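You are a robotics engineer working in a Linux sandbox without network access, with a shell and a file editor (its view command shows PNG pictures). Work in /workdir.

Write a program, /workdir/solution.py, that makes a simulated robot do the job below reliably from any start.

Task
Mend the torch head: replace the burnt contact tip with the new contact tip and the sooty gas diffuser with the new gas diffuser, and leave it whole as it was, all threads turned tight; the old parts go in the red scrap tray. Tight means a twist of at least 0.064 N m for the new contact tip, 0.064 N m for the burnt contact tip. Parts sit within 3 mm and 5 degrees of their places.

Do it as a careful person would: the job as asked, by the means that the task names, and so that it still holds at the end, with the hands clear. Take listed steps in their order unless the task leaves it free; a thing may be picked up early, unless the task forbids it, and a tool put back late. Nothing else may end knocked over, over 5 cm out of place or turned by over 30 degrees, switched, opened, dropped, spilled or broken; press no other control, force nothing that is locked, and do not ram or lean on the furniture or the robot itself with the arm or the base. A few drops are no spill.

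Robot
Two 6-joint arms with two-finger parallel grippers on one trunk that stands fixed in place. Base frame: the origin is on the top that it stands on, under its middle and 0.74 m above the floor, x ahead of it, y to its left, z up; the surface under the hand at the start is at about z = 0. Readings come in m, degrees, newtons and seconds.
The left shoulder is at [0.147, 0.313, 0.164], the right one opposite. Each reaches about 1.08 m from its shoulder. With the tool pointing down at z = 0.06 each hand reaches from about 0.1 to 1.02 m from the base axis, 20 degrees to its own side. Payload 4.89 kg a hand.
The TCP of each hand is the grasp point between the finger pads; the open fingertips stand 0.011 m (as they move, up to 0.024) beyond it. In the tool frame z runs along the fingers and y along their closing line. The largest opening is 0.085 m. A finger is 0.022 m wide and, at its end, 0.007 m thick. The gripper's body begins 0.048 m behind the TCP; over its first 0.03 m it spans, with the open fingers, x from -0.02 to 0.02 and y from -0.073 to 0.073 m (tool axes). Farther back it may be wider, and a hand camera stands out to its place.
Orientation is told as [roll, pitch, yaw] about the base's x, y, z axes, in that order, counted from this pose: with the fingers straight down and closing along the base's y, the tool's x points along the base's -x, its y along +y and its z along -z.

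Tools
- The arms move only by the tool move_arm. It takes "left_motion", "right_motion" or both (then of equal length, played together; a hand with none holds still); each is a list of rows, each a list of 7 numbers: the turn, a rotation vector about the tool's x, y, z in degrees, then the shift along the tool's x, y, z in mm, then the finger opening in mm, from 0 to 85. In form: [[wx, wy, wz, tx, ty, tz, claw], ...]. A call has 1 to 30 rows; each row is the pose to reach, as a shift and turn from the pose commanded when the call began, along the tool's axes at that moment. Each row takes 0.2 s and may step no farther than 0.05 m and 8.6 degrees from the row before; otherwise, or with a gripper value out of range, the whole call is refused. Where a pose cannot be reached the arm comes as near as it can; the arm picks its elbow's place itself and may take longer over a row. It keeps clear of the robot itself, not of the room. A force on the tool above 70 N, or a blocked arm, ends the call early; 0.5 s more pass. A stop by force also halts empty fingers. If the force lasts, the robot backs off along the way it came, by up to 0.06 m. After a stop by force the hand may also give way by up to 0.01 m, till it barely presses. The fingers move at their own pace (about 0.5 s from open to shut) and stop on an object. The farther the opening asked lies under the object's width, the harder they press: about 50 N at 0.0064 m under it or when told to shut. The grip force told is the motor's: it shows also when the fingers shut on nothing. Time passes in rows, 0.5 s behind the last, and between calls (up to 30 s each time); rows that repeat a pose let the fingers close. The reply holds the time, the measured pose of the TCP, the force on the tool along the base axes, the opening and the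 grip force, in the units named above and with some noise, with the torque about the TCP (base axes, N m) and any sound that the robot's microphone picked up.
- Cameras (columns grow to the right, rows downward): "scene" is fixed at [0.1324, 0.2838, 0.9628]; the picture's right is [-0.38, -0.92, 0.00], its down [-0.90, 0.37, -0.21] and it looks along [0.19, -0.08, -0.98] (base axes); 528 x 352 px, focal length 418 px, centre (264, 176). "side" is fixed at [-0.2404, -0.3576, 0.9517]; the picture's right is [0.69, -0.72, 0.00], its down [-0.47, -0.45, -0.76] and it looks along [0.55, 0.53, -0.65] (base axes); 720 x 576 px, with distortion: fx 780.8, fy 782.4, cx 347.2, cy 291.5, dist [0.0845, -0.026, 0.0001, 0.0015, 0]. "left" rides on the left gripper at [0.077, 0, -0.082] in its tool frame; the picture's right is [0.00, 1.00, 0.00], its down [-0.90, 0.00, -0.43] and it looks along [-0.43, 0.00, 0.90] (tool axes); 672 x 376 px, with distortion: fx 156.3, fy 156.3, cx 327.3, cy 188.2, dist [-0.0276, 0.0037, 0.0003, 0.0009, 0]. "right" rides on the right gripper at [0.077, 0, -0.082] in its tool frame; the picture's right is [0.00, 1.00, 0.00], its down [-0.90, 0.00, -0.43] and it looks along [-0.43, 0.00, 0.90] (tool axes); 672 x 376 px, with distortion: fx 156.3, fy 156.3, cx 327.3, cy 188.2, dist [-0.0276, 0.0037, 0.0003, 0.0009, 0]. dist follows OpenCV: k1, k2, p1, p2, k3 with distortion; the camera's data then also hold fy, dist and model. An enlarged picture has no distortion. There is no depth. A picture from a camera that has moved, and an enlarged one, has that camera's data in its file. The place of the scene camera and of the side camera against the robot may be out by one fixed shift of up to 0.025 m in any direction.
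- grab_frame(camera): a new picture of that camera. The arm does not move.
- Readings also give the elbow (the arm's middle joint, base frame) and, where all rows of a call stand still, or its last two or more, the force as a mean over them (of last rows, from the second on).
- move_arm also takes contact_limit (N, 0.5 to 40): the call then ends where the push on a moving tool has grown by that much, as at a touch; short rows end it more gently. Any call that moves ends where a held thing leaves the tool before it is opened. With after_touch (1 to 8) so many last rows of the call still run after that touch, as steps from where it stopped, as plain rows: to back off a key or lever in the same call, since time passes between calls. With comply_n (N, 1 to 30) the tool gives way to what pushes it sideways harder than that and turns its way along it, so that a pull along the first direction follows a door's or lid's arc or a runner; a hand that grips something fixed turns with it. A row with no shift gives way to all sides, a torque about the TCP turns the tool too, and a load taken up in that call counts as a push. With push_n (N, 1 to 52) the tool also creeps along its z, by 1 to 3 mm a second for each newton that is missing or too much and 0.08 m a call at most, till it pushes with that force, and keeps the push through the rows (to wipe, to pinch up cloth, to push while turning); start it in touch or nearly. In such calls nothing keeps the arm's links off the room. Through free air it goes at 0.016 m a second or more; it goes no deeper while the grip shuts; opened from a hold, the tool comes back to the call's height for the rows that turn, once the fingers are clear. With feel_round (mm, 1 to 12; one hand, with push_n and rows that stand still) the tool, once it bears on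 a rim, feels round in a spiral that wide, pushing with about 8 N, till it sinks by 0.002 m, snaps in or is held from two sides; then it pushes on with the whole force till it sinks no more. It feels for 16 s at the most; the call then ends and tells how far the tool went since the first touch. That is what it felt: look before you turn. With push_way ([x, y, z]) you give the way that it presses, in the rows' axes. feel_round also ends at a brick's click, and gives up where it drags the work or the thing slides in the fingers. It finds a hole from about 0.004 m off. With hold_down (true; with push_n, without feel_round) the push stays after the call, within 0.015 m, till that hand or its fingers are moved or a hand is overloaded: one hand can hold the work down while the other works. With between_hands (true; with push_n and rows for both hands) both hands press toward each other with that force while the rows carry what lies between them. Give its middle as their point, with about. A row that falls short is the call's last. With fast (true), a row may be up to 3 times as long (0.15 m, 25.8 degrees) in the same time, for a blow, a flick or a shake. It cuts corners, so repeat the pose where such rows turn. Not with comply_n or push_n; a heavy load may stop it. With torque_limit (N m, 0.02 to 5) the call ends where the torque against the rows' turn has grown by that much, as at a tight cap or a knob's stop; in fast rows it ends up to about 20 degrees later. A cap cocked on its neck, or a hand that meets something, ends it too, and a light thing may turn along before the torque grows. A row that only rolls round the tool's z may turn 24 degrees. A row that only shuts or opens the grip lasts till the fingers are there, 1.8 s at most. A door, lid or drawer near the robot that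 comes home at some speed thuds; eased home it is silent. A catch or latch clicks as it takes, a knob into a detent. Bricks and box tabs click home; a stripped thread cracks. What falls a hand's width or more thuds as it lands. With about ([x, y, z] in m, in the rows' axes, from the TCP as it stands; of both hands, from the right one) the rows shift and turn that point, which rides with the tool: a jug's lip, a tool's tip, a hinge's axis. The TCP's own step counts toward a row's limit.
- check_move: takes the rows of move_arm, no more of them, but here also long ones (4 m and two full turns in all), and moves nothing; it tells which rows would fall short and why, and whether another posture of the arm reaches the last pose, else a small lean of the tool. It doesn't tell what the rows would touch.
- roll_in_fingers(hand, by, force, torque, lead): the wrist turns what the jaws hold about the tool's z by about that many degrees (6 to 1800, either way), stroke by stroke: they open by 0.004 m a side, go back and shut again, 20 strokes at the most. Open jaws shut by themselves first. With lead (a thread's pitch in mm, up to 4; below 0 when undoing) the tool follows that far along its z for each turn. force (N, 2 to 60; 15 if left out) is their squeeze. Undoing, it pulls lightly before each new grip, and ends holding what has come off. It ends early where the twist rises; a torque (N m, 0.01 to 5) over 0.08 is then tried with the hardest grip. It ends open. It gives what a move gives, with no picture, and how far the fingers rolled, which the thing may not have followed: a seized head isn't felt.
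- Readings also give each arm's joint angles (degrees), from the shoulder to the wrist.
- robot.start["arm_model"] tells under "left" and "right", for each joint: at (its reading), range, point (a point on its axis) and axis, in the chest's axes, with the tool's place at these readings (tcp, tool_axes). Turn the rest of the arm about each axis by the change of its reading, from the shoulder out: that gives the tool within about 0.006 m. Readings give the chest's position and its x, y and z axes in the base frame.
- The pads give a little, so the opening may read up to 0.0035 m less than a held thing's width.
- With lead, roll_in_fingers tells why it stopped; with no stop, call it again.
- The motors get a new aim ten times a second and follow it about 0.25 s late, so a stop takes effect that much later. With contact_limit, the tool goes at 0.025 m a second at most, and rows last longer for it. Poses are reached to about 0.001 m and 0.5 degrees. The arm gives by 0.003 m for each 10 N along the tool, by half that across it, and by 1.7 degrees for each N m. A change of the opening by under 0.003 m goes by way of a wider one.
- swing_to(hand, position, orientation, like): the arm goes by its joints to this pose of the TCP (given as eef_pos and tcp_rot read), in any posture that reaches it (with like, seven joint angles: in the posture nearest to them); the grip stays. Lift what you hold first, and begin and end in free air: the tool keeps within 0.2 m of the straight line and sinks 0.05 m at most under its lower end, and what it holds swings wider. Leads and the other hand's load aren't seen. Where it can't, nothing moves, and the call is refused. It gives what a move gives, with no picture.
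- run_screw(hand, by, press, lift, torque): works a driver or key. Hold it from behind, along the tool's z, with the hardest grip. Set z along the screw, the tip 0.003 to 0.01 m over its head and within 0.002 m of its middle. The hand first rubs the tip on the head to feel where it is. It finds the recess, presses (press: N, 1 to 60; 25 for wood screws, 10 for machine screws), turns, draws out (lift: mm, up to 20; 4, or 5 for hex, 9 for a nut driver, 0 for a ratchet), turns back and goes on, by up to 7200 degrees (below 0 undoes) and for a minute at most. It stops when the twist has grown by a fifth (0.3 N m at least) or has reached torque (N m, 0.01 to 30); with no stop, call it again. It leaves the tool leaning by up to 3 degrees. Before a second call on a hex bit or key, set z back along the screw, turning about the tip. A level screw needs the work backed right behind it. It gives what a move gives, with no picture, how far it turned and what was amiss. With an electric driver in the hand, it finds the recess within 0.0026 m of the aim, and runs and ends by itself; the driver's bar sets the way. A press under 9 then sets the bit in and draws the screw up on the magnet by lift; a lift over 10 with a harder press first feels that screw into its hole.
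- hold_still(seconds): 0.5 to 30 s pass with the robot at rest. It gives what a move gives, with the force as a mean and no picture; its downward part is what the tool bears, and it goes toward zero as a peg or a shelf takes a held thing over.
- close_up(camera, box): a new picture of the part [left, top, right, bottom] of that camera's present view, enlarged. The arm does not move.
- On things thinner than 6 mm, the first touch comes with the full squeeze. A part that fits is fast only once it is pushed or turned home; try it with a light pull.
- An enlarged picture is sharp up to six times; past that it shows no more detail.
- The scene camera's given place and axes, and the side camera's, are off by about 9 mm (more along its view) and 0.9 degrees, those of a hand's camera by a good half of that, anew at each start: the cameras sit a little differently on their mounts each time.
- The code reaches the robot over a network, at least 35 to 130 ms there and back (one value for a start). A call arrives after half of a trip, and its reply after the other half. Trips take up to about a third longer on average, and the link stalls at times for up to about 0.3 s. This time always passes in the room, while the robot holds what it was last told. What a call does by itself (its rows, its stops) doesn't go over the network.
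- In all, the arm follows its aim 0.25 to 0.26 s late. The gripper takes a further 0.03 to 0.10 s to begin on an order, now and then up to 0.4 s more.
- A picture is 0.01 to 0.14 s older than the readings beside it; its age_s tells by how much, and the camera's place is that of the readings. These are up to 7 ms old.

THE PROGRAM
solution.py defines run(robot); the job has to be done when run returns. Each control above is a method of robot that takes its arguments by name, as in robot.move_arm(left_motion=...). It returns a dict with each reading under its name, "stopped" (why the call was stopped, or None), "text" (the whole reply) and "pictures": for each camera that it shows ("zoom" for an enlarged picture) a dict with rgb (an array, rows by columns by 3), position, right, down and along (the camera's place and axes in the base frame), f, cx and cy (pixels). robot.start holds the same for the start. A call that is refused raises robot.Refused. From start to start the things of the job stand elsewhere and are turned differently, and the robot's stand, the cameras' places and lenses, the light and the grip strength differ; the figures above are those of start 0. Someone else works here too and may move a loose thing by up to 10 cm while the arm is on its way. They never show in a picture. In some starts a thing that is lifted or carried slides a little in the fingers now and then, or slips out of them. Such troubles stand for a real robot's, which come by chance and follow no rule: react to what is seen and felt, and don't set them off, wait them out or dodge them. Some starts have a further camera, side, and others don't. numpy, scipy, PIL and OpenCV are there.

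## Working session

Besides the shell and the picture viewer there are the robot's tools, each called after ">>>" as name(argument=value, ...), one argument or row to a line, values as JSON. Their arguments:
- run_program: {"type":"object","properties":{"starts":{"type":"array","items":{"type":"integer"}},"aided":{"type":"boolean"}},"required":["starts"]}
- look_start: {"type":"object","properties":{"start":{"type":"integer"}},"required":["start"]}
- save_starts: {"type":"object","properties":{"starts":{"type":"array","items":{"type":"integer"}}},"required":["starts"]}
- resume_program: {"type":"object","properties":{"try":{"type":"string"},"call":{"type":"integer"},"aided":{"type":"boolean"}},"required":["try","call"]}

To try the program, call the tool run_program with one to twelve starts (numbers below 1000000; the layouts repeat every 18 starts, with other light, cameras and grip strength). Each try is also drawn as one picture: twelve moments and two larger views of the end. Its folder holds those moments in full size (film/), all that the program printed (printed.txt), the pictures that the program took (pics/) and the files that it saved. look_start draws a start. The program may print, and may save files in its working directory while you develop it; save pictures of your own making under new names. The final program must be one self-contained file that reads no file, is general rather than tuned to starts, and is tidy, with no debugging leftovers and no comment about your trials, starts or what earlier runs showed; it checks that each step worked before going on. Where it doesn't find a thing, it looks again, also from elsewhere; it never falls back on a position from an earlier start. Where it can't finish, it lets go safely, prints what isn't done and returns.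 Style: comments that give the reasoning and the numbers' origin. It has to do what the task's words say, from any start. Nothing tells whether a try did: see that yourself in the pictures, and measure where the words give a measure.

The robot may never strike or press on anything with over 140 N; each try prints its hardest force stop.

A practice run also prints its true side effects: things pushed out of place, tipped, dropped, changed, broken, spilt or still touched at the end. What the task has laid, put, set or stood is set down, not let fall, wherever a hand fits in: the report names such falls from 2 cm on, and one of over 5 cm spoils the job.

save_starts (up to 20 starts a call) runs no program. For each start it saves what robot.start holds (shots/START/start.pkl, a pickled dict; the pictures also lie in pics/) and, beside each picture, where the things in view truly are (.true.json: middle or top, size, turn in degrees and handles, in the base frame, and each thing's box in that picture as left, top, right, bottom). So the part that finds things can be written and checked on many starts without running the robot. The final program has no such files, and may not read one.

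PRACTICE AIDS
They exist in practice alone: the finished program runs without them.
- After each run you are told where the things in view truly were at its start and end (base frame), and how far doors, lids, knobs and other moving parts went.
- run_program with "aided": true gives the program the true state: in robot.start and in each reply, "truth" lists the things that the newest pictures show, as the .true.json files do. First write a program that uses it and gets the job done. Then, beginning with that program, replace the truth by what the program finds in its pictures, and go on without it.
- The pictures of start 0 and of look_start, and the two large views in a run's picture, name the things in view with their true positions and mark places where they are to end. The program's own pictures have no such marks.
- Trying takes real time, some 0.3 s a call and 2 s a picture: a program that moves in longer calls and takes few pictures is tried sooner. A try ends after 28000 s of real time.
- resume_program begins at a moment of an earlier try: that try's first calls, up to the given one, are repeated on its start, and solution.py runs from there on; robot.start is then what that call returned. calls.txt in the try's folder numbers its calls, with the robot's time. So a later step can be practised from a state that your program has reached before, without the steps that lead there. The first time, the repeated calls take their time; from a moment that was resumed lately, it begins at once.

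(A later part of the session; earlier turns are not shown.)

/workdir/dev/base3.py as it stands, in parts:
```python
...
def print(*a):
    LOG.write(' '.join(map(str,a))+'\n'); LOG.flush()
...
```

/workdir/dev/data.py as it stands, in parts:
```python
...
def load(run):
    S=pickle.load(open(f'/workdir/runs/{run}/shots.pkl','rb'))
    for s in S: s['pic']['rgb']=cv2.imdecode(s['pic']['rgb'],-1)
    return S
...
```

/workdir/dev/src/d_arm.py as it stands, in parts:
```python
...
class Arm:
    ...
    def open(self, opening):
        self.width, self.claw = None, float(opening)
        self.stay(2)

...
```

```bash
cd /workdir; cat dev/src/e_job.py
```

```text
# ---------------------------------------------------------------- the job

# Hand poses from which to look over the table. The first shows all that the arm
# works on; the others look behind the torch and further out.
LOOKOUTS = [(330, 120, 380, 0, 0), (440, -40, 340, 0, 0), (440, 290, 340, 0, 0),
            (300, 100, 380, 180, 0), (330, -60, 380, 90, 0), (330, 260, 380, -90, 0)]
STROKE = 240.0  # one turn of the wrist: 30 rows of 8 degrees, well inside its 350
TRIES = 8


def is_seen(match, met=0.5):
    return match.met > met and match.likeness > 0.15


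class Job:
    def __init__(self, robot):
        self.robot = robot
        self.arm = Arm(robot, 'right')
        self.camera = Camera(self.arm)
        self.nozzle = Part('nozzle', NOZZLE, STEEL)
        self.old_diffuser = Part('sooty diffuser', DIFFUSER, SOOT, scrap=True)
        self.old_tip = Part('burnt tip', TIP, BURNT, scrap=True)
        self.new_diffuser = Part('new diffuser', DIFFUSER, CERAMIC)
        self.new_tip = Part('new tip', TIP, COPPER)
        self.bench = Bench(robot.start, [self.nozzle, self.old_diffuser, self.old_tip,
                                         self.new_diffuser, self.new_tip])
        self.part = self.held = None    # what is in the fingers, and its pose in the hand's frame

    # -- getting about

    def route(self, goal):
        load = [(self.part.shape.surface(self.held), 0.0)] if self.part else []
        return self.bench.route(self.arm.pose, np.array(goal, float), self.arm.opening, load)

    def travel(self, goal):
        """Goes to the goal, or as far down towards it as is clear of everything."""
        self.arm.follow(self.route(goal), 26 if self.part else 45)

    def first_in_reach(self, poses):
        for pose in islice(poses, 40):
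            if self.arm.can_follow([*self.route(pose), pose]):
                return pose
        raise Setback('the hand finds no room there')

    def come_down(self, goal):
        """From over the goal to the goal, gently, lining up on the last 25 mm."""
        for z, step in ((goal[2] + 25, 5), (goal[2], 2.5)):
            self.arm.settle(np.r_[goal[:2], self.arm.tcp[2], goal[3:]])
            if z < self.arm.tcp[2] and self.arm.lower(z, step) and self.arm.tcp[2] > z + 1.5:
                raise Setback('the hand met something on its way down')

    def rise(self):
        """Straight up until all is clear; slowly at first, while still close to things."""
        top = self.route(self.arm.pose)[0]
        self.arm.follow([self.arm.at_height(min(self.arm.tcp[2] + 10, top[2]))], 2.5)
        self.arm.follow([top], 6)

    def look_over(self, point, yaw, ahead=0.0):
        """Brings the camera over a point, from the side nearest that yaw on which
        nothing stands in the line of sight. ahead shifts the hand out of the picture."""
        def poses():
            for turn in sorted(self.bench.yaws(point, yaw, 45), key=lambda other: abs(other - yaw)):
                pose = self.route(np.r_[point + ahead * heading(turn) + 70 * UP, turn, 0])[-1]
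                sight = np.linspace(point, pose[:3] + turned(turn) @ self.camera.mount[0], 30)[4:]
                if min(distance(box, sight).min() for box in self.bench.mount) > 8:
                    yield pose
        self.travel(self.first_in_reach(poses()))

    # -- finding things

    def clear_the_way(self):
        park(Arm(self.robot, 'left'), self.bench.robot[-1].centre * [1, 1, 0])

    def measure_torch(self):
        """Finds the torch by its label, then measures it and the camera's mount."""
        for lookout in LOOKOUTS:
            self.travel(lookout)
            view = self.camera.look_ahead()
            labels = find_labels(view, view.aim(), (260, 400))
            if labels:
                break
        else:
            raise Setback('the torch is not in view')
        label = labels[0]
        self.set_torch(np.r_[label[:2], 0] + LABEL_TO_AXIS * heading(label[2]), label[2])
        views = []
        for shift, yaw in (((0, -70, 290), 0), ((0, 0, 232), 80), ((0, 0, 232), -80), ((0, 0, 232), 0)):
            self.travel(np.r_[self.bench.torch + turned(label[2]) @ shift, label[2] + yaw, 0])
            views.append(self.camera.look(self.bench.torch + 120 * UP, 3))
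        self.camera.mount, label, top = calibrate(views, self.camera.mount, label)
        self.camera.white = np.max([white_of(view, label) for view in views], 0)
        self.set_torch(top * [1, 1, 0], label[2])

    def set_torch(self, torch, yaw):
        self.bench.set_torch(torch, yaw)
        for part in (self.nozzle, self.old_diffuser, self.old_tip):
            part.pose = Pose(torch + part.shape.seat * UP, UP)

    def survey(self, parts):
        """Looks over the table, from one place after another, until the tray and these
        parts are found. What looks like a part from afar is enlarged to make sure."""
        for lookout in LOOKOUTS:
            self.travel(lookout)
            view = self.camera.look_ahead()
            self.bench.note(view)
            for part in parts:
                for place in likely_places(view, part, self.bench.masks())[:4]:
                    if part.pose is None:
                        self.look_for(part, place, 6)
            if self.bench.tray and all(part.pose for part in parts):
                return
        lost = [part.name for part in parts if part.pose is None] or ['tray']
        raise Setback('not found: ' + ', '.join(lost))

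    def take_stock(self):
        self.survey([self.new_tip, self.new_diffuser])

    def look_for(self, part, place, zoom):
        match = match_resting(self.camera.look(place, zoom), part, place, self.bench.floor_under)
        part.pose = match.pose if is_seen(match) else None

    def look_on_torch(self, part):
        torch, seat = self.bench.torch, part.shape.seat
        self.travel(np.r_[torch + 220 * UP, 0, 0])
        match = match_on_torch(self.camera.look(torch + 152 * UP, 4), part, torch)
        # Seen from above, a height is good to 2.5 mm: what shows that near its seat is on it.
        height = seat if abs(match.pose.foot[2] - seat) < 3.5 else match.pose.foot[2]
        part.pose = Pose(torch + height * UP, UP) if is_seen(match, 0.56) else None

    def find(self, part):
        """Makes sure of the part's place with a close look; searches if it is not there."""
        if part.pose is None or self.bench.on_torch(part):
            self.look_on_torch(part)
            if part.pose:
                return
        for yaw in (0, 90, -90):
            if part.pose is None:
                self.survey([part])
            centre = part.shape.centre(part.pose)
            self.look_over(centre, yaw)
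            self.look_for(part, centre, 4)
            if part.pose:
                return
        raise Setback(f'the {part.name} does not show from close by')

    def find_tray(self):
        """A new look at the tray, which someone may have moved."""
        last = self.bench.tray
        if last:
            self.look_over(last.centre + 100 * UP, 0, ahead=55)
            self.bench.tray = None
            self.bench.note(self.camera.look_ahead())
        if self.bench.tray is None:
            self.survey([])

    def check_grip(self):
        """Sees whether a part that points along the fingers has slid in them. The picture
        is good to 1 mm, so a smaller shift than that counts as none."""
        shape, held = self.part.shape, self.held
        if held.axis[2] > 0.99:
            view = self.camera.look(held.foot + 0.6 * shape.length * UP, 3, own_frame=True)
            match = match_in_hand(view, self.part, held)
            if match.met > 0.4 and abs(match.pose.foot[2] - held.foot[2]) > 1.2:
                self.held = Pose(np.r_[held.foot[:2], match.pose.foot[2]], held.axis)

    # -- taking and leaving things

    def grip(self, part):
        held = held_pose(part, self.arm.tcp, self.arm.axes)
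        self.arm.grip(width_of(part.shape, held))
        self.part, self.held, part.pose = part, held, None

    def release(self):
        part, arm = self.part, self.arm
        part.pose = transformed(self.held, arm.axes, arm.tcp)
        opening, self.part, self.held = opening_for(part.shape, self.held), None, None
        arm.open(opening)

    def pick_up(self, part):
        """Ends with the part in the fingers and lifted clear, wherever it was."""
        if self.part is part:
            return
        self.find(part)
        if self.bench.on_torch(part):
            self.take_from_torch(part)
            return
        goal = self.first_in_reach(self.bench.grips(part))
        part.missed.append(goal[3:])
        self.arm.open(opening_for(part.shape, held_pose(part, goal[:3], hand_axes(*goal[3:]))))
        self.travel(goal)
        self.come_down(goal)
        self.arm.settle(goal)
        self.grip(part)
        self.rise()
        part.missed.clear()

    def put_down(self, spots):
        """Lowers the part on one of the spots until it touches, and only then lets go."""
        part = self.part
        goal = self.first_in_reach(self.bench.puts(part, self.held, spots))
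        centre = transformed(Pose(part.shape.centre(self.held), UP), hand_axes(*goal[3:]), goal[:3]).foot
        self.travel(goal)
        self.check_grip()
        goal = pose_to_put(self.held, centre, part.shape, *goal[3:])
        self.come_down(goal + [0, 0, 10, 0, 0])    # a part held across the fingers may have slid that far
        if not self.arm.lower(goal[2] - 6, 1, force=3):
            raise Setback(f'there is no floor under the {part.name}')
        self.release()
        self.rise()

    def set_aside(self, part):
        self.pick_up(part)
        self.put_down(self.bench.free_spots(self.arm.tcp))

    def scrap(self, part):
        """Ends once the part is seen inside the tray."""
        if self.part is None:
            self.find_tray()
            self.find(part)
            if self.bench.in_tray(part):
                return
        self.pick_up(part)
        self.find_tray()
        self.put_down(self.bench.tray_spots())
        self.find_tray()
        self.find(part)
        if not self.bench.in_tray(part):
            raise Setback(f'the {part.name} is not in the tray')

    # -- at the torch

    def take_off(self, part):
        if self.part is not part:
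            self.find(part)
            if self.bench.on_torch(part):
                self.take_from_torch(part)

    def take_from_torch(self, part):
        shape, arm = part.shape, self.arm
        arm.open(2 * shape.radius + PLAY)
        if shape is TIP:
            self.unscrew(part)
        else:
            goal = np.r_[part.pose.foot + shape.grip * UP, 0, 0]
            self.travel(goal)
            self.come_down(goal)
            arm.settle(goal)
            self.grip(part)
        self.draw_off()

    def draw_off(self):
        """Lifts the held part along the torch's axis until its foot is over the tip's
        point. Short steps keep it in line; the nozzle lets go at about 12 N."""
        arm = self.arm
        arm.follow([arm.at_height(arm.tcp[2] + 10)], 2)
        arm.follow([arm.at_height(max(TIP.seat + TIP.length + 6 - self.held.foot[2], arm.tcp[2]))], 4)

    def stroke_start(self, way):
        """The pose in which to grip a tip on its thread for a stroke clockwise (1) or back (-1).
        The thread takes it through 6 mm, so one height serves for all strokes."""
        torch = self.bench.torch
        height = (TIP.seat + THREAD_START) / 2 + TIP.grip
        return np.r_[torch + height * UP, self.bench.bearing(torch) + way * STROKE / 2, 0]

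    def regrip(self, tip, way):
        """Lets go of a tip on its thread, turns the wrist back and grips it again."""
        start = self.stroke_start(way)
        self.release()
        self.arm.roll(self.arm.pose[3] - start[3], 24)
        self.arm.settle(start)
        self.grip(tip)

    def unscrew(self, tip):
        """Stroke by stroke, with a light pull before each new grip: once the tip is
        off its thread it would fall over if it were let go."""
        arm, start = self.arm, self.stroke_start(-1)
        self.travel(start)
        self.come_down(start)
        arm.settle(start)
        self.grip(tip)
        for _ in range(10):     # the thread has four turns, or six strokes
            arm.roll(-STROKE, 16, PITCH)
            if arm.comes_up(3):
                return
            self.regrip(tip, -1)
        self.release()
        raise Setback(f'the {tip.name} does not come off its thread')

    def bring_to_torch(self, part, yaw):
        """Ends with the part straight in the fingers and in line over the torch. Returns
        a function that gives the hand pose for any height of the part's foot."""
        shape, torch = part.shape, self.bench.torch

        def pose_for(height):
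            tilt = 0.0 if shape is TIP else ways_to_rest(self.held)[0][0]
            return np.r_[torch + height * UP - hand_axes(yaw, tilt) @ self.held.foot, yaw, tilt]

        for _ in range(5):
            self.pick_up(part)
            if is_straight(shape, self.held):
                self.travel(pose_for(HOLDER_TOP))
                self.check_grip()
            if is_straight(shape, self.held):
                return pose_for
            self.set_aside(part)
        raise Setback(f'the {part.name} does not sit straight in the fingers')

    def foot_height(self):
        return transformed(self.held, self.arm.axes, self.arm.tcp).foot[2]

    def push_to(self, height, step, force=4.0):
        """Lowers the held part's foot towards that height, until it meets that force."""
        self.arm.lower(self.arm.tcp[2] - self.foot_height() + height, step, force)

    def start_over(self, why):
        """The part may sit askew in the fingers: it is put down, to be gripped anew."""
        self.draw_off()
        self.set_aside(self.part)
        raise Setback(why)

    def slide_down(self):
        """Lowers the diffuser or the nozzle until it bears near its seat. The rims on which
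        it can catch lie 18 mm or more over that; there the hand feels round for the fit."""
        seat = self.part.shape.seat
        for _ in range(5):
            self.push_to(seat - 5, 1.5)
            if self.foot_height() < seat + 9:
                return
            self.arm.feel_round()
        self.start_over(f'the {self.part.name} does not go on')

    def let_go_and_check(self, part):
        """Leaves the part on the torch and sees that it sits at its proper height."""
        self.release()
        self.rise()
        self.look_on_torch(part)
        if part.pose is None or part.pose.foot[2] != part.shape.seat:
            raise Setback(f'the {part.name} is not home')

    def screw_in(self, tip):
        arm = self.arm
        pose_for = self.bring_to_torch(tip, self.stroke_start(1)[3])
        self.come_down(pose_for(HOLDER_TOP + 3))
        arm.settle(pose_for(HOLDER_TOP + 3))
        self.push_to(THREAD_START - 4, 1)
        if self.foot_height() > (THREAD_START + HOLDER_TOP) / 2:    # it stands on the mouth's rim
            arm.feel_round()
        arm.send([[0, 0, 0, 0, 0, 1.5, arm.claw]])     # about 4 N, for the thread to bite
        arm.roll(STROKE, 8, PITCH, torque_limit=0.1)
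        if arm.comes_up(3):
            self.start_over('the thread has not caught')
        for _ in range(10):
            self.regrip(tip, 1)
            if self.tighten():
                self.let_go_and_check(tip)
                return
        self.release()
        raise Setback(f'the {tip.name} does not come tight')

    def tighten(self):
        """One stroke; tells whether the tip is tight. The twist builds up over the last 30
        degrees, so the stroke stops at its first rise and goes on in measured steps."""
        arm = self.arm
        end = arm.pose[3] - STROKE
        while arm.pose[3] > end + 4 and arm.roll(min(arm.pose[3] - end, STROKE), 8, PITCH, torque_limit=0.06):
            twists = [0.0, 0.0]
            for _ in range(14):
                arm.roll(3, 3)
                twists.append(arm.twist)
                if np.mean(twists[-3:]) >= TIGHT:
                    print(f'the new tip is tight at {np.mean(twists[-3:]):.2f} N m')
                    return True
        return False

    def put_over_tip(self, part):
        """Slides the diffuser or the nozzle down the torch to its seat."""
        pose_for = self.bring_to_torch(part, 0.0)
        over = pose_for(TIP.seat + TIP.length + 3)
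        self.come_down(over)
        self.arm.settle(over)
        self.slide_down()
        if part.shape is NOZZLE:
            self.click_home()
        self.let_go_and_check(part)

    def click_home(self):
        """The nozzle clicks on at up to 10 N and holds 12 N: a pull of half that tests it."""
        for force in (14, 20, 26):
            self.push_to(NOZZLE.seat - force / 2, 1, force)
            if not self.arm.comes_up(2):
                return
        self.start_over('the nozzle does not click on')

    # -- the whole

    def recover(self):
        """After a setback: gets the hand clear, with the part if it still holds it."""
        if self.arm.width is None:
            self.part = self.held = None
            self.arm.open(max(self.arm.claw, min(self.arm.opening + PLAY, MAX_OPENING)))
        self.rise()

    def attempt(self, name, action, *parts):
        """Does a step, again after each setback. Tells whether it worked."""
        for count in range(TRIES):
            try:
                if count:
                    self.recover()
                action(*parts)
                return True
            except Setback as why:
                print(f'{name}: {why}')
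        return False

    def free_the_hand(self):
        if self.part:
            self.attempt('put the part down', lambda: self.part and self.set_aside(self.part))


def run(robot):
    job = Job(robot)
    scrapping = [('put the sooty diffuser in the tray', job.scrap, job.old_diffuser),
                 ('put the burnt tip in the tray', job.scrap, job.old_tip)]
    steps = [('move the left arm aside', job.clear_the_way),
             ('find the torch', job.measure_torch),
             ('find the new parts and the tray', job.take_stock),
             ('pull the nozzle off', job.take_off, job.nozzle),
             ('set the nozzle aside', job.set_aside, job.nozzle),
             ('take the sooty diffuser off', job.take_off, job.old_diffuser),
             scrapping[0],
             ('unscrew the burnt tip', job.take_off, job.old_tip),
             scrapping[1],
             ('screw the new tip in', job.screw_in, job.new_tip),
             ('put the new diffuser on', job.put_over_tip, job.new_diffuser),
             ('click the nozzle on', job.put_over_tip, job.nozzle)]
    undone = []
    for index, step in enumerate(steps):
        if not job.attempt(*step):
            job.free_the_hand()
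            if step not in scrapping:   # the torch can be mended even with an old part astray
                undone = steps[index:]
                break
    # The tray may have been moved since: the old parts count only if they are in it now.
    for step in scrapping:
        if step not in undone and not job.attempt(*step):
            job.free_the_hand()
            undone.append(step)
    job.attempt('move the hand clear', lambda: (job.recover(), job.travel(LOOKOUTS[0])))
    for step in undone:
        print('not done:', step[0])
    if not undone:
        print('done: the torch head is mended and the old parts are in the tray')
```

```bash
cd /workdir; cat dev/harness.py dev/build.py dev/off.py; cat /tmp/L.sh /tmp/D.sh; cat /tmp/m.py
```

```text
# ======== development harness (not part of the program)
import time as _time, pickle as _pickle, traceback as _tb
np.set_printoptions(precision=1, suppress=True, linewidth=200)
_LOG = open('log.txt', 'w'); _IMS = []; _STATE = dict(truth=None, t=0.0, job=None, shots=[])
_NAMES = {'nozzle': 'shroud nozzle', 'sooty diffuser': 'sooty gas diffuser', 'burnt tip': 'burnt contact tip',
          'new diffuser': 'new gas diffuser', 'new tip': 'new contact tip'}
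HOOKS = []
def _log(*a):
    print(*a, file=_LOG, flush=True)
def _true(name):
    for t in _STATE['truth'] or []:
        if t['name'] == _NAMES.get(name, name) and 'centre' in t: return t
class _Proxy:
    def __init__(self, robot): self._r = robot; self.start = robot.start; self.Refused = robot.Refused
    def __getattr__(self, name):
        f = getattr(self._r, name)
        def call(**k):
            for h in HOOKS: k = h(self._r, name, k) or k
            try: r = f(**k)
            except self.Refused as e:
                _log('   REFUSED', name, e); raise
            if r.get('truth'): _STATE['truth'] = r['truth']
            if 'time' in r: _STATE['t'] = r['time']
            if name in ('move_arm',) and 'right_motion' in k:
                o = {a: b for a, b in k.items() if a != 'right_motion'}; rows = k['right_motion']
                heard = [l for l in r['text'].split('\n') if 'heard' in l or 'felt' in l.lower() or 'feel' in l.lower()]
                _log(f"   {r['time']:.1f} mv{len(rows)}", np.array(rows[-1]), o or '', '->', 1000 * np.array(r['right_eef_pos']), np.array(r['right_tcp_rot']),
                     'F', np.array(r['right_contact_force']), 'T%.2f' % r['right_torque'][2], 'o%.1f g%.0f' % (1000 * r['right_opening'], r['right_grip_force']), (r['stopped'] or '')[:60], str(heard)[:200] if heard else '')
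            elif name == 'check_move':
                if 'every row is in reach' not in r['text']: _log('   check:', r['text'][:200].replace('\n', ' '))
            elif name == 'hold_still':
                _log(f"   {r['time']:.1f} rest F", np.array(r['right_contact_force']), 'T%.2f' % r['right_torque'][2])
            return r
        return call
def _draw(v, part, pose, txt):
    P, T = part.shape.outline(pose, v.eye); P = pose.foot + P @ frame_along(pose.axis).T
    uv = v.project(P); c = (uv.max(0) + uv.min(0)) / 2; h = int(max(np.ptp(uv, axis=0)) / 2 * 1.3 + 10); sc = 240 / (2 * h)
    M = np.array([[sc, 0, -(c[0] - h) * sc], [0, sc, -(c[1] - h) * sc]], float)
    im = np.clip(cv2.warpAffine(v.rgb, M, (240, 240), flags=cv2.INTER_CUBIC) * 1.35, 0, 255).astype(np.uint8)
    for p in uv @ M[:, :2].T + M[:, 2]: cv2.circle(im, (int(p[0] * 16), int(p[1] * 16)), 10, (0, 255, 0), -1, cv2.LINE_AA, 4)
    cv2.putText(im, txt, (2, 12), 0, 0.42, (255, 255, 0), 1)
    return im
def _wrap_match(name):
    f = globals()[name]
    def g(view, part, *a):
        t = _time.time(); m = f(view, part, *a); c = part.shape.centre(m.pose); T = _true(part.name); err = ''
        if T:
            arm = _STATE['job'].arm; w = arm.tcp + arm.axes @ c if name == 'match_in_hand' else c
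            err = f"err {w - 1000 * np.array(T['centre'])} tilt {T.get('tilt')}"
        _log(f"  {name} #{len(_IMS)} shot{len(_STATE['shots']) - 1} {part.name} met {m.met:.2f} like {m.likeness:.2f} c {c} axis {np.array2string(m.pose.axis, precision=2)} {err} ({_time.time() - t:.1f}s)")
        _IMS.append(_draw(view, part, m.pose, f'{len(_IMS)} {part.name} {m.met:.2f} {m.likeness:.2f}'))
        return m
    globals()[name] = g
for _n in ('match_resting', 'match_on_torch', 'match_in_hand'): _wrap_match(_n)
def _wrap_method(cls, name):
    f = getattr(cls, name)
    def g(self, *a, **k):
        _STATE['job'] = self
        _log(f"{'== ' if name == 'attempt' else ' '}{name}", *[getattr(x, 'name', x) for x in a if isinstance(x, (str, Part, int))], f"t={_STATE['t']:.0f}")
        t = _time.time()
        try: r = f(self, *a, **k)
        except Setback as e:
            if not getattr(e, 'logged', False): _log('  SETBACK', e); e.logged = True
            raise
        if name == 'first_in_reach': _log('  chose', r, f'({_time.time() - t:.1f}s)')
        if name == 'grip': _log('  held', self.held.foot, np.array2string(self.held.axis, precision=2))
        if name in ('measure_torch', 'survey', 'find_tray'):
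            b = self.bench; _log('  bench torch', b.torch, 'tray', b.tray and (b.tray.centre, round(yaw_of(b.tray.axes[:, 0]))), 'block', b.block and b.block.centre, 'leaflet', b.leaflet and b.leaflet.centre, 'bare', len(b.bare))
        return r
    setattr(cls, name, g)
for _n in ('attempt measure_torch survey find find_tray pick_up put_down grip release unscrew screw_in tighten put_over_tip click_home recover first_in_reach start_over slide_down').split(): _wrap_method(Job, _n)
_look = Camera.look
def _look2(self, *a, **k):
    v = _look(self, *a, **k)
    _STATE['shots'].append(dict(rgb=cv2.imencode('.png', v.rgb.astype(np.uint8))[1], f=v.focal, middle=v.middle, tcp=v.tcp.copy(), hand=v.hand, mount=self.mount, white=self.white, truth=_STATE['truth'], t=_STATE['t'], args=a))
    return v
Camera.look = _look2
_run = run
def run(robot):
    t = _time.time()
    try: _run(_Proxy(robot))
    except Exception:
        _log(_tb.format_exc()); print(_tb.format_exc())
    finally:
        print(f"sim {_STATE['t']:.0f} s, real {_time.time() - t:.0f} s, {len(_STATE['shots'])} pictures")
        job = _STATE['job']
        _pickle.dump(dict(shots=_STATE['shots'], torch=job.bench.torch, yaw=job.bench.plate and yaw_of(job.bench.plate.axes[:, 0])), open('shots.pkl', 'wb'))
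        if _IMS:
            while len(_IMS) % 8: _IMS.append(np.zeros_like(_IMS[0]))
            cv2.imwrite('matches.png', np.vstack([np.hstack(_IMS[i:i + 8]) for i in range(0, len(_IMS), 8)])[:, :, ::-1])
import sys,glob
src=''.join(open(f).read() for f in sorted(glob.glob('/workdir/dev/src/*.py')))
open('/workdir/dev/sol.py','w').write(src)
if len(sys.argv)>1:
    out=src
    if sys.argv[1]!='clean':
        for f in sys.argv[1:]: out+='\n\n'+open('/workdir/dev/'+f).read()
    open('/workdir/solution.py','w').write(out)
print(len(src.split('\n')),'lines')
import pickle,time,sys
from sol import *
from data import load,sheet
np.set_printoptions(precision=2,suppress=True,linewidth=170)
FLIP=np.diag([-1.,1,-1])
RUNS=['012_start%d'%k for k in (0,1,2,5,7,10,13,16)]+['014_start%d'%k for k in (2,3,5)]
def parts():
    return {'shroud nozzle':Part('nozzle',NOZZLE,STEEL),'sooty gas diffuser':Part('sd',DIFFUSER,SOOT,True),'burnt contact tip':Part('bt',TIP,BURNT,True),'new gas diffuser':Part('nd',DIFFUSER,CERAMIC),'new contact tip':Part('nt',TIP,COPPER)}
def tr(s,name):
    for t in s['truth'] or []:
        if t['name']==name and 'centre' in t: return t
def mk(s,mount,white=None,own=False):
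    return View(s['pic'],np.zeros(3) if own else 1000*s['p'],np.eye(3) if own else s['R']@FLIP,mount,white)
def setup(run):
    S=load(run); s=[x for x in S if x['tag']=='survey2'][0]; H=s['R']@FLIP; pic=s['pic']
    mount=(H.T@(1000*pic['position']-1000*s['p']),np.array([pic[a] for a in ('right','down','along')])@H)
    v=mk(s,mount); labels=find_labels(v,v.aim(),(260,400))
    views=[mk(x,mount) for x in S if x['tag']=='cal']
    m,label,top=calibrate(views,mount,labels[0])
    whites=[white_of(x,label) for x in views]
    start=pickle.load(open('/workdir/shots/0/start.pkl','rb'))
    b=Bench(start,[]); b.set_torch(top*[1,1,0],label[2])
    return S,m,np.max(whites,0),b,dict(n=len(labels),label=label,top=top,whites=np.array(whites),w0=white_of(mk(s,m),label),dm=m[0]-mount[0])
def draw(v,part,pose,txt='',sc=3):
    P,T=part.shape.outline(pose,v.eye); P=pose.foot+P@frame_along(pose.axis).T
    uv=v.project(P); c=uv.mean(0); h=int(max(np.ptp(uv,axis=0))/2+15); sc=300/(2*h)
    M=np.array([[sc,0,-(c[0]-h)*sc],[0,sc,-(c[1]-h)*sc]],float)
    im=np.clip(cv2.warpAffine(v.rgb,M,(300,300),flags=cv2.INTER_CUBIC)*1.35,0,255).astype(np.uint8)
    for p in uv@M[:,:2].T+M[:,2]: cv2.circle(im,(int(p[0]*16),int(p[1]*16)),12,(0,255,0),-1,cv2.LINE_AA,4)
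    cv2.putText(im,txt,(2,12),0,0.42,(255,255,0),1)
    return im

CAL=pickle.load(open('/workdir/dev/cal.pkl','rb'))
def quick(run):
    m,white,torch,yaw=CAL[run]; b=Bench(pickle.load(open('/workdir/shots/0/start.pkl','rb')),[]); b.set_torch(torch,yaw)
    return load(run),m,white,b
#!/bin/bash
# outline of a run's log
grep -v "^   " /workdir/runs/$1/log.txt | grep -v -E "first_in|  bench|^ (release|pick_up|tighten|find_tray)" | sed 's/  */ /g' | cut -c1-150
#!/bin/bash
# detail of a run's log between two sim times
awk -v a=$2 -v b=$3 '/^   [0-9]/{t=$1} t>=a && t<=b' /workdir/runs/$1/log.txt | sed 's/  */ /g' | sed "s/{'torque_limit': /TL/; s/{'contact_limit': /CL/; s/(right hand)//" | cut -c1-${4:-175}
import sys,cv2,numpy as np
out=sys.argv[1]; cols=int(sys.argv[2]); w=int(sys.argv[3]); fs=sys.argv[4:]
ims=[]
for f in fs:
    im=cv2.imread(f); h=int(im.shape[0]*w/im.shape[1]); im=cv2.resize(im,(w,h),interpolation=cv2.INTER_AREA if w<im.shape[1] else cv2.INTER_CUBIC)
    cv2.putText(im,'/'.join(f.split('/')[-3:]),(2,12),0,0.4,(0,255,0),1); ims.append(im)
H=max(i.shape[0] for i in ims)
ims=[np.vstack([i,np.zeros((H-i.shape[0],w,3),np.uint8)]) for i in ims]
while len(ims)%cols: ims.append(np.zeros_like(ims[0]))
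cv2.imwrite(out,np.vstack([np.hstack(ims[i:i+cols]) for i in range(0,len(ims),cols)]))
```

```bash
cd /workdir; ls runs/018_start13 runs/018_start13/film | head -40; /tmp/L.sh 018_start13 | head -150 | cut -c1-140
```

```text
runs/018_start13:
calls.txt
film
film.png
log.txt
matches.png
pics
printed.txt
shots.pkl
solution.py

runs/018_start13/film:
00_0s.png
01_50s.png
02_125s.png
03_203s.png
04_316s.png
05_600s.png
06_744s.png
07_1027s.png
08_1272s.png
09_1573s.png
10_2153s.png
11_2294s.png
== attempt move the left arm aside t=0
== attempt find the torch t=10
 measure_torch t=10
== attempt find the new parts and the tray t=33
 survey t=33
 match_resting #0 shot6 new tip met 0.72 like 0.78 c [379.8 111.4 28. ] axis [0. 0. 1.] err [0.8 0.4 0. ] tilt 0 (3.3s)
 match_resting #1 shot7 new diffuser met 0.92 like 0.87 c [211. 209.9 14. ] axis [ 0. -0. 1.] err [ 0. -0.1 0. ] tilt 0 (1.2s)
== attempt pull the nozzle off nozzle t=44
 find nozzle t=44
 match_on_torch #2 shot8 nozzle met 0.87 like 0.87 c [335.7 144.9 141.8] axis [ 0. -0. 1.] err [ 0.7 -0.1 -1.2] tilt 0 (0.3s)
 grip nozzle t=69
 held [ -0.3 0. -45.9] [-0. 0. 1.]
== attempt set the nozzle aside nozzle t=77
 put_down t=77
 chose [175.4 85. 47.9 0. 0.2] (1.5s)
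 match_in_hand #3 shot9 nozzle met 0.75 like 0.36 c [-0.4 -0. -8.1] axis [-0. -0. 1.] err [ 0.3 -0.3 -0.3] tilt 0 (0.3s)
== attempt take the sooty diffuser off sooty diffuser t=106
 find sooty diffuser t=106
 match_on_torch #4 shot10 sooty diffuser met 0.72 like 0.60 c [334.5 145.1 142.2] axis [-0. 0. 1.] err [-0.5 0.1 1.2] tilt 0 (0.2s)
 grip sooty diffuser t=119
 held [ -0.2 0. -30.7] [0. 0. 1.]
== attempt put the sooty diffuser in the tray sooty diffuser t=125
 chose [354.6 319.8 181. 0. 0. ] (1.0s)
 put_down t=130
 chose [301.4 319.3 36.7 -30. 0. ] (4.4s)
 match_in_hand #5 shot12 sooty diffuser met 0.62 like 0.09 c [ -0.2 -0. -16.8] axis [-0. 0. 1.] err [ 0.2 0.4 -0.5] tilt 0 (0.2s)
 chose [356.3 319.4 181. 0. 0. ] (0.5s)
 find sooty diffuser t=160
 chose [300.9 318.5 111.9 -0. 0. ] (0.7s)
 match_resting #6 shot14 sooty diffuser met 0.80 like 0.79 c [301.2 318.9 18.2] axis [ 0. -0. 1.] err [ 0.2 -0.1 0.2] tilt 0 (0.8s)
== attempt unscrew the burnt tip burnt tip t=164
 find burnt tip t=164
 match_on_torch #7 shot15 burnt tip met 0.85 like 0.84 c [335.9 145. 155.6] axis [-0. -0. 1.] err [ 0.9 -0. -1.4] tilt 0 (0.2s)
 unscrew burnt tip t=170
 grip burnt tip t=184
 held [ -0.4 0. -39.3] [0. 0. 1.]
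 grip burnt tip t=198
 held [ -0.1 -0. -37.8] [0.01 0. 1. ]
 grip burnt tip t=209
 held [ 0.4 0. -37.6] [-0. -0. 1.]
 grip burnt tip t=222
 held [ 0.2 0. -36. ] [ 0. -0. 1.]
 grip burnt tip t=235
 held [ -0.1 0. -35.4] [-0. -0. 1.]
 grip burnt tip t=248
 held [ -0.3 0. -33.3] [0. 0. 1.]
== attempt put the burnt tip in the tray burnt tip t=258
 chose [355.9 319.3 181. 0. 0. ] (1.4s)
 put_down t=267
 chose [310.5 341.7 39.3 60. -0.1] (5.1s)
 match_in_hand #8 shot17 burnt tip met 0.41 like 0.05 c [ -0.2 -0. -14.3] axis [ 0. -0. 1.] err [ 0. -0.2 -0.7] tilt 0 (0.2s)
 chose [356. 319.4 181. 0. 0. ] (0.5s)
 find burnt tip t=297
 chose [309.9 342.6 110.6 0. 0. ] (0.8s)
 match_resting #9 shot19 burnt tip met 0.79 like 0.80 c [309.6 342.7 23.9] axis [-0. -0. 1.] err [-0.4 -0.3 -0.1] tilt 0 (3.0s)
== attempt screw the new tip in new tip t=300
 screw_in new tip t=300
 find new tip t=300
 chose [379.8 111.4 114. -0. 0. ] (3.5s)
 match_resting #10 shot20 new tip met 0.66 like 0.48 c [379.2 111.5 28. ] axis [-0. -0. 1.] err [ 0.2 0.5 -0. ] tilt 0 (2.1s)
 chose [379.2 86.2 43. -90. 55. ] (9.0s)
 grip new tip t=326
 held [ 14.6 0. -40.7] [-0.82 -0. 0.57]
 put_down t=332
 chose [ 440. -115. 37.2 -0. 55.2] (2.2s)
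 SETBACK the part has slipped out of the fingers
 recover t=338
 screw_in new tip t=341
 find new tip t=341
 match_on_torch #11 shot21 new tip met 0.37 like 0.00 c [335.9 144.2 174.4] axis [0. 0. 1.] err [-118.1 168.2 168.4] tilt 90 (0.2s)
 survey t=345
 match_resting #12 shot23 new tip met 0.84 like 0.73 c [454.3 -23.7 6. ] axis [ 0.86 -0.51 -0. ] err [0.3 0.3 0. ] tilt 90 (2.5s)
 chose [454.3 -23.7 116. 0. 0. ] (2.2s)
 match_resting #13 shot24 new tip met 0.76 like 0.66 c [453.8 -23.9 6. ] axis [ 0.87 -0.5 -0. ] err [-0.2 0.1 -0. ] tilt 90 (2.3s)
 chose [447.8 -34.4 27. 60.1 -15. ] (3.0s)
 grip new tip t=378
 SETBACK the fingers shut to 28.0 mm on a part of 40 mm
 recover t=380
 screw_in new tip t=386
 find new tip t=386
 chose [453.8 -23.9 116. 0. 0. ] (0.8s)
 match_resting #14 shot25 new tip met 0.26 like 0.00 c [467.9 1.8 6. ] axis [-1. 0.06 0. ] err [100.9 -7.2 -0. ] tilt 90 (2.2s)
 survey t=390
 match_resting #15 shot27 new tip met 0.75 like 0.74 c [367.8 9.2 6. ] axis [ 0.89 -0.45 -0. ] err [ 0.8 0.2 -0. ] tilt 90 (2.3s)
 chose [367.8 9.2 108. 90. 0. ] (2.2s)
 match_resting #16 shot28 new tip met 0.71 like 0.71 c [367.1 9.1 5.9] axis [ 0.9 -0.44 -0. ] err [ 0.1 0.1 -0.1] tilt 90 (2.3s)
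 chose [366.2 9.5 24.9 -26.3 0. ] (3.2s)
 grip new tip t=425
 held [-19. -0. -18.6] [ 1. 0. -0.01]
 put_down t=432
 chose [ 414.4 -114.1 26.7 -60. -0.3] (1.4s)
 find new tip t=456
 chose [ 414.1 -115.5 108.2 -0. 0. ] (0.9s)
 match_resting #17 shot29 new tip met 0.75 like 0.56 c [ 414.1 -116.1 5.8] axis [ 0.51 -0.86 -0. ] err [ 0.1 -0.1 -0.2] tilt 90 (2.6s)
 chose [ 419.9 -125.9 27.1 120.5 -32. ] (3.7s)
 grip new tip t=486
 held [ 14.9 0. -34.7] [-0.85 -0. 0.53]
 put_down t=492
 chose [ 436.6 -135. 32.9 -0. 58.2] (3.2s)
 SETBACK stopped in row 3 (right hand): the arm was blocked (forearm on something outside); the commanded pose is now the measured one
 recover t=502
 screw_in new tip t=504
 put_down t=504
 chose [ 436.6 -135. 32.9 -0. 58.2] (1.3s)
 SETBACK stopped in row 5 (right hand): the arm was blocked (forearm on something outside); the commanded pose is now the measured one
 recover t=507
 screw_in new tip t=508
 put_down t=508
 chose [ 436.6 -135. 32.9 -0. 58.2] (0.9s)
 SETBACK stopped in row 5 (right hand): the arm was blocked (forearm on something outside); the commanded pose is now the measured one
 recover t=512
 screw_in new tip t=513
 put_down t=513
 chose [ 436.6 -135. 32.9 -0. 58.2] (1.4s)
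 SETBACK stopped in row 5 (right hand): the arm was blocked (forearm on something outside); the commanded pose is now the measured one
 recover t=516
 screw_in new tip t=518
 put_down t=518
 chose [ 436.6 -135. 32.9 -0. 58.2] (1.2s)
 SETBACK stopped in row 5 (right hand): the arm was blocked (forearm on something outside); the commanded pose is now the measured one
 recover t=521
 SETBACK stopped in row 1 (right hand): the arm was blocked (forearm on something outside); the commanded pose is now the measured one
== attempt put the part down t=523
 put_down t=523
 chose [ 436.6 -135. 32.9 -0. 58.2] (1.2s)
 SETBACK stopped in row 5 (right hand): the arm was blocked (forearm on something outside); the commanded pose is now the measured one
 recover t=526
 put_down t=528
 chose [ 436.6 -135. 32.9 -0. 58.2] (1.3s)
 SETBACK stopped in row 5 (right hand): the arm was blocked (forearm on something outside); the commanded pose is now the measured one
 recover t=531
 put_down t=533
 chose [ 436.6 -135. 32.9 -0. 58.2] (1.1s)
 SETBACK stopped in row 5 (right hand): the arm was blocked (forearm on something outside); the commanded pose is now the measured one
 recover t=536
 put_down t=538
 chose [ 436.6 -135. 32.9 -0. 58.2] (1.4s)
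 SETBACK stopped in row 5 (right hand): the arm was blocked (forearm on something outside); the commanded pose is now the measured one
 recover t=540
 SETBACK stopped in row 1 (right hand): the arm was blocked (forearm on something outside); the commanded pose is now the measured one
 recover t=542
 put_down t=544
 chose [ 436.6 -135. 32.9 -0. 58.2] (1.5s)
 SETBACK stopped in row 5 (right hand): the arm was blocked (forearm on something outside); the commanded pose is now the measured one
 recover t=547
 put_down t=549
 chose [ 436.6 -135. 32.9 -0. 58.2] (1.2s)
 SETBACK stopped in row 5 (right hand): the arm was blocked (forearm on something outside); the commanded pose is now the measured one
 recover t=552
 SETBACK stopped in row 1 (right hand): the arm was blocked (forearm on something outside); the commanded pose is now the measured one
```

View /workdir/start0/pics/000_side.png

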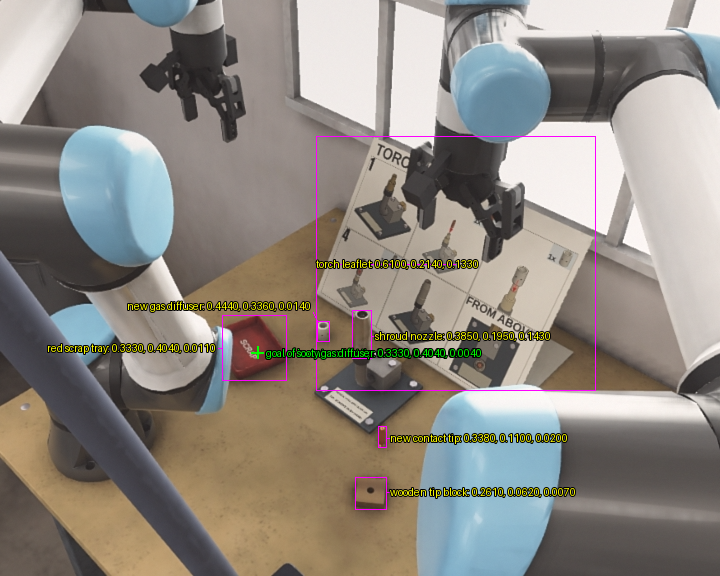

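```bash
cd /workdir; mkdir -p /tmp/v; rm -f /tmp/v/a.png; python3 /tmp/m.py /tmp/v/a.png 3 528 shots/{0,3,7,9,13,16}/pics/000_scene.png 2>&1 | tail -3; ls shots/0 shots/0/pics; ls shots
```

```text
shots/0:
pics
start.pkl

shots/0/pics:
000_left.json
000_left.png
000_left.true.json
000_right.json
000_right.png
000_right.true.json
000_scene.json
000_scene.png
000_scene.true.json
000_side.json
000_side.png
000_side.true.json
0
1
10
11
12
13
14
15
16
17
2
3
4
5
6
7
8
9
```

View /tmp/v/a.png

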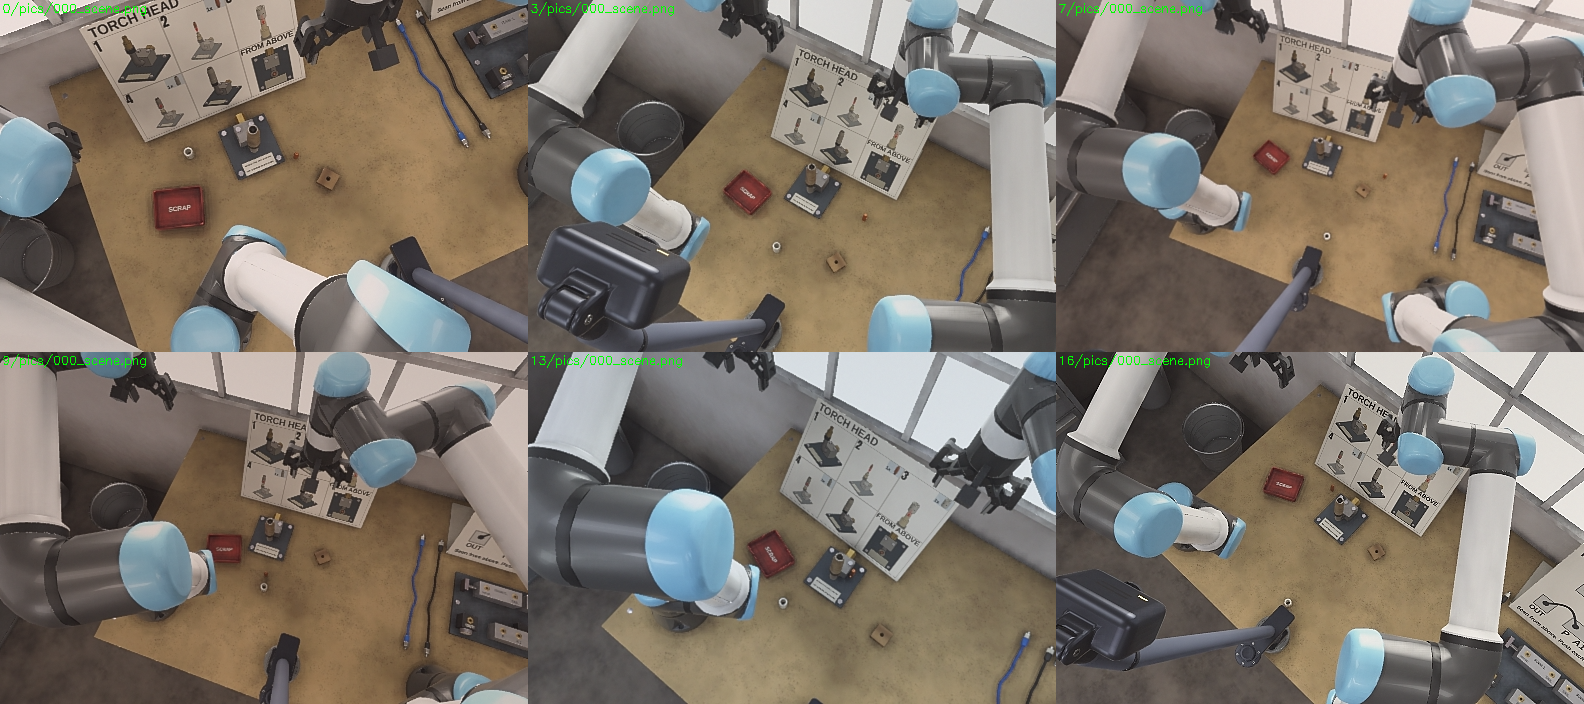

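```bash
cd /workdir; cat > /tmp/lay.py <<'E'
import json,glob,pickle,numpy as np
names={}
for s in range(18):
    T={}
    for f in glob.glob(f'shots/{s}/pics/*.true.json'):
        d=json.load(open(f)); d=d if isinstance(d,list) else d.get('things',d)
        for t in d:
            if 'centre' in t: T[t['name']]=t
    def c(n):
        t=T.get(n); return '%4.0f,%4.0f'%tuple(1000*np.array(t['centre'][:2])) if t else '    -    '
    print(s,'torch',c('shroud nozzle'),'tray',c('red scrap tray'),'tip',c('new contact tip'),'dif',c('new gas diffuser'),'blk',c('wooden tip block'),'leaf',c('torch leaflet'),T['torch leaflet'].get('yaw'))
    for n,t in T.items(): names.setdefault(n,[]).append([*(1000*np.array(t['centre'])),*(1000*np.array(t.get('size',[0,0,0])))])
for n,v in names.items(): print(n,len(v),np.round(np.min(v,0)),np.round(np.max(v,0)))
E
python3 /tmp/lay.py; python3 - <<'E'
import pickle,numpy as np
np.set_printoptions(precision=3,suppress=True)
for s in (0,5,13):
    st=pickle.load(open(f'/workdir/shots/{s}/start.pkl','rb'))
    m=st['arm_model']['right']
    print(s,np.array(m['point']),np.array(m['range']) if s==0 else '')
E
```

```text
0 torch  385, 195 tray  333, 404 tip  338, 110 dif  444, 336 blk  261,  62 leaf  610, 214 -90.0
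0 [[ 0.06  -0.42   0.   ]
 [-0.032 -0.317  0.   ]
 [-0.032 -0.317  0.   ]
 [ 0.105 -0.37   0.42 ]
 [ 0.395 -0.112  0.476]
 [ 0.311 -0.018  0.476]
 [ 0.385  0.049  0.376]] [[-170.  170.]
 [ -95.  112.]
 [   0.    0.]
 [   2.  164.]
 [ -66.  273.]
 [-170.  170.]
 [-175.  175.]]
5 [[ 0.06  -0.42   0.   ]
 [-0.032 -0.317  0.   ]
 [-0.032 -0.317  0.   ]
 [ 0.103 -0.372  0.42 ]
 [ 0.395 -0.113  0.457]
 [ 0.311 -0.018  0.457]
 [ 0.385  0.048  0.357]] 
13 [[ 0.06  -0.42   0.   ]
 [-0.016 -0.305  0.   ]
 [-0.016 -0.305  0.   ]
 [ 0.137 -0.361  0.414]
 [ 0.461 -0.149  0.476]
 [ 0.391 -0.043  0.476]
 [ 0.474  0.012  0.376]] Traceback (most recent call last):
  File "/tmp/lay.py", line 11, in <module>
    print(s,'torch',c('shroud nozzle'),'tray',c('red scrap tray'),'tip',c('new contact tip'),'dif',c('new gas diffuser'),'blk',c('wooden tip block'),'leaf',c('torch leaflet'),T['torch leaflet'].get('yaw'))
                                                                                                                                                                               ~^^^^^^^^^^^^^^^^^
KeyError: 'torch leaflet'
```

```bash
cd /workdir; sed -i "s/T\['torch leaflet'\].get('yaw')/T.get('torch leaflet',{}).get('yaw')/" /tmp/lay.py; python3 /tmp/lay.py
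```

```text
0 torch  385, 195 tray  333, 404 tip  338, 110 dif  444, 336 blk  261,  62 leaf  610, 214 -90.0
1 torch  385, 145 tray  420, 296 tip  417, -73 dif  336,  36 blk     -     leaf     -     None
2 torch  385,  95 tray  378, 247 tip  429,-124 dif  278,  35 blk  344,  -2 leaf  599,   4 -85.0
3 torch  385,  95 tray     -     tip  405, -71 dif  204,  88 blk     -     leaf  596,  92 -88.0
4 torch  335,  95 tray     -     tip  366, 194 dif  248, 130 blk     -     leaf  536, 193 -88.0
5 torch  335,  95 tray     -     tip  190, 220 dif  363, 210 blk  178,  -7 leaf  548, -11 -99.0
6 torch  385,  95 tray  352, 303 tip  259,  95 dif  286,  29 blk  445, -81 leaf  605,  92 -91.0
7 torch  385,  95 tray  338, 274 tip  402,-143 dif  131, -19 blk     -     leaf  620, 139 -89.0
8 torch  335, 145 tray     -     tip  213, 191 dif  250, -30 blk     -     leaf  544, 140 -90.0
9 torch  335, 145 tray  269, 277 tip  229, 121 dif  189, 115 blk  342, -31 leaf  570,  86 -89.0
10 torch  335, 195 tray  337, 407 tip  356,  16 dif  278, -24 blk  299,  49 leaf     -     None
11 torch  385,  95 tray  331, 245 tip  430, -94 dif  291,-151 blk     -     leaf  625, 139 -89.0
12 torch  385, 145 tray  336, 331 tip  292, 205 dif  226,  -8 blk  219,  69 leaf  598,  25 -90.0
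13 torch  335, 145 tray     -     tip  379, 111 dif  211, 210 blk  293, -32 leaf  552, 207 -95.0
14 torch  385,  95 tray  374, 314 tip  296,  14 dif  385, 196 blk  448, -36 leaf  604,  67 -86.0
15 torch  385,  95 tray  417, 304 tip  442,   7 dif  187, 121 blk     -     leaf  612,  11 -84.0
16 torch  385,  95 tray     -     tip  460, 182 dif   97,  31 blk  395, -59 leaf  606,  89 -85.0
17 torch  335, 145 tray     -     tip  239,  91 dif  332,-102 blk  380, -15 leaf  550, 150 -84.0
new gas diffuser 18 [  97. -151.   14.   20.   20.   28.] [444. 336.  14.  20.  20.  28.]
new contact tip 18 [ 190. -143.   20.   12.   12.   40.] [460. 220.  28.  12.  12.  40.]
shroud nozzle 18 [335.  95. 143.  27.  27.  76.] [385. 195. 143.  27.  27.  76.]
red scrap tray 11 [269. 245.  11. 110.  90.  22.] [420. 407.  11. 110.  90.  22.]
wooden tip block 11 [178. -81.   7.  40.  40.  14.] [448.  69.   7.  40.  40.  14.]
torch leaflet 16 [536. -11. 133. 420. 193. 265.] [625. 214. 133. 420. 193. 265.]
burnt contact tip 16 [335.  95. 157.  12.  12.  40.] [385. 195. 157.  12.  12.  40.]
blue hose plug 1 [ 551. -375.    8.   14.   17.   42.] [ 551. -375.    8.   14.   17.   42.]
```

```bash
cd /workdir; /tmp/D.sh 018_start13 491 506 200; rm -f /tmp/v/a.png; python3 /tmp/m.py /tmp/v/a.png 2 800 runs/018_start13/film/05_600s.png runs/018_start13/film/04_316s.png shots/13/pics/000_right.png shots/7/pics/000_right.png
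```

```text
 492.4 mv13 [ 0.1 -0. 0. -41. -1.3 -65.9 0. ] -> [ 421. -126.1 114.7] [ 0.1 -32. 120.5] F [ 0.8 -0.1 0.2] T0.03 o11.5 g50 
 pick_up new tip t=492
 put_down t=492
 first_in_reach t=492
 chose [ 436.6 -135. 32.9 -0. 58.2] (3.2s)
 499.8 mv20 [-13.3 54. 109.5 6.4 -7.6 -15.1 0. ] -> [ 433.4 -133.7 124. ] [ 0.1 45.8 16.8] F [ 0. 0.4 -0.8] T0.03 o11.5 g49 
 501.9 mv3 [-13.2 12.3 10.4 -4. -2.2 0.2 0. ] -> [ 421.8 -130.3 121.7] [ 0.2 55.1 4. ] F [-0.5 0.6 0.1] T0.03 o11.5 g49 stopped in row 3 : the arm was blocked (forearm 
 SETBACK stopped in row 3 : the arm was blocked (forearm on something outside); the commanded pose is now the measured one
 recover t=502
 502.8 mv1 [ 0.2 0. -0. -0. 0. -0. 0. ] -> [ 422. -130.5 121.7] [ 0.3 55.2 4. ] F [ 0.5 -0.6 0.1] T-0.01 o11.5 g50 
 503.6 mv1 [ 0.3 -0.1 -0. 0.1 0.2 0.2 0. ] -> [ 421.9 -130.2 121.7] [-0.5 54.9 3.9] F [-0.1 -0.2 -0.3] T-0.01 o11.5 g50 
 screw_in new tip t=504
 pick_up new tip t=504
 pick_up new tip t=504
 put_down t=504
 first_in_reach t=504
 chose [ 436.6 -135. 32.9 -0. 58.2] (1.3s)
```

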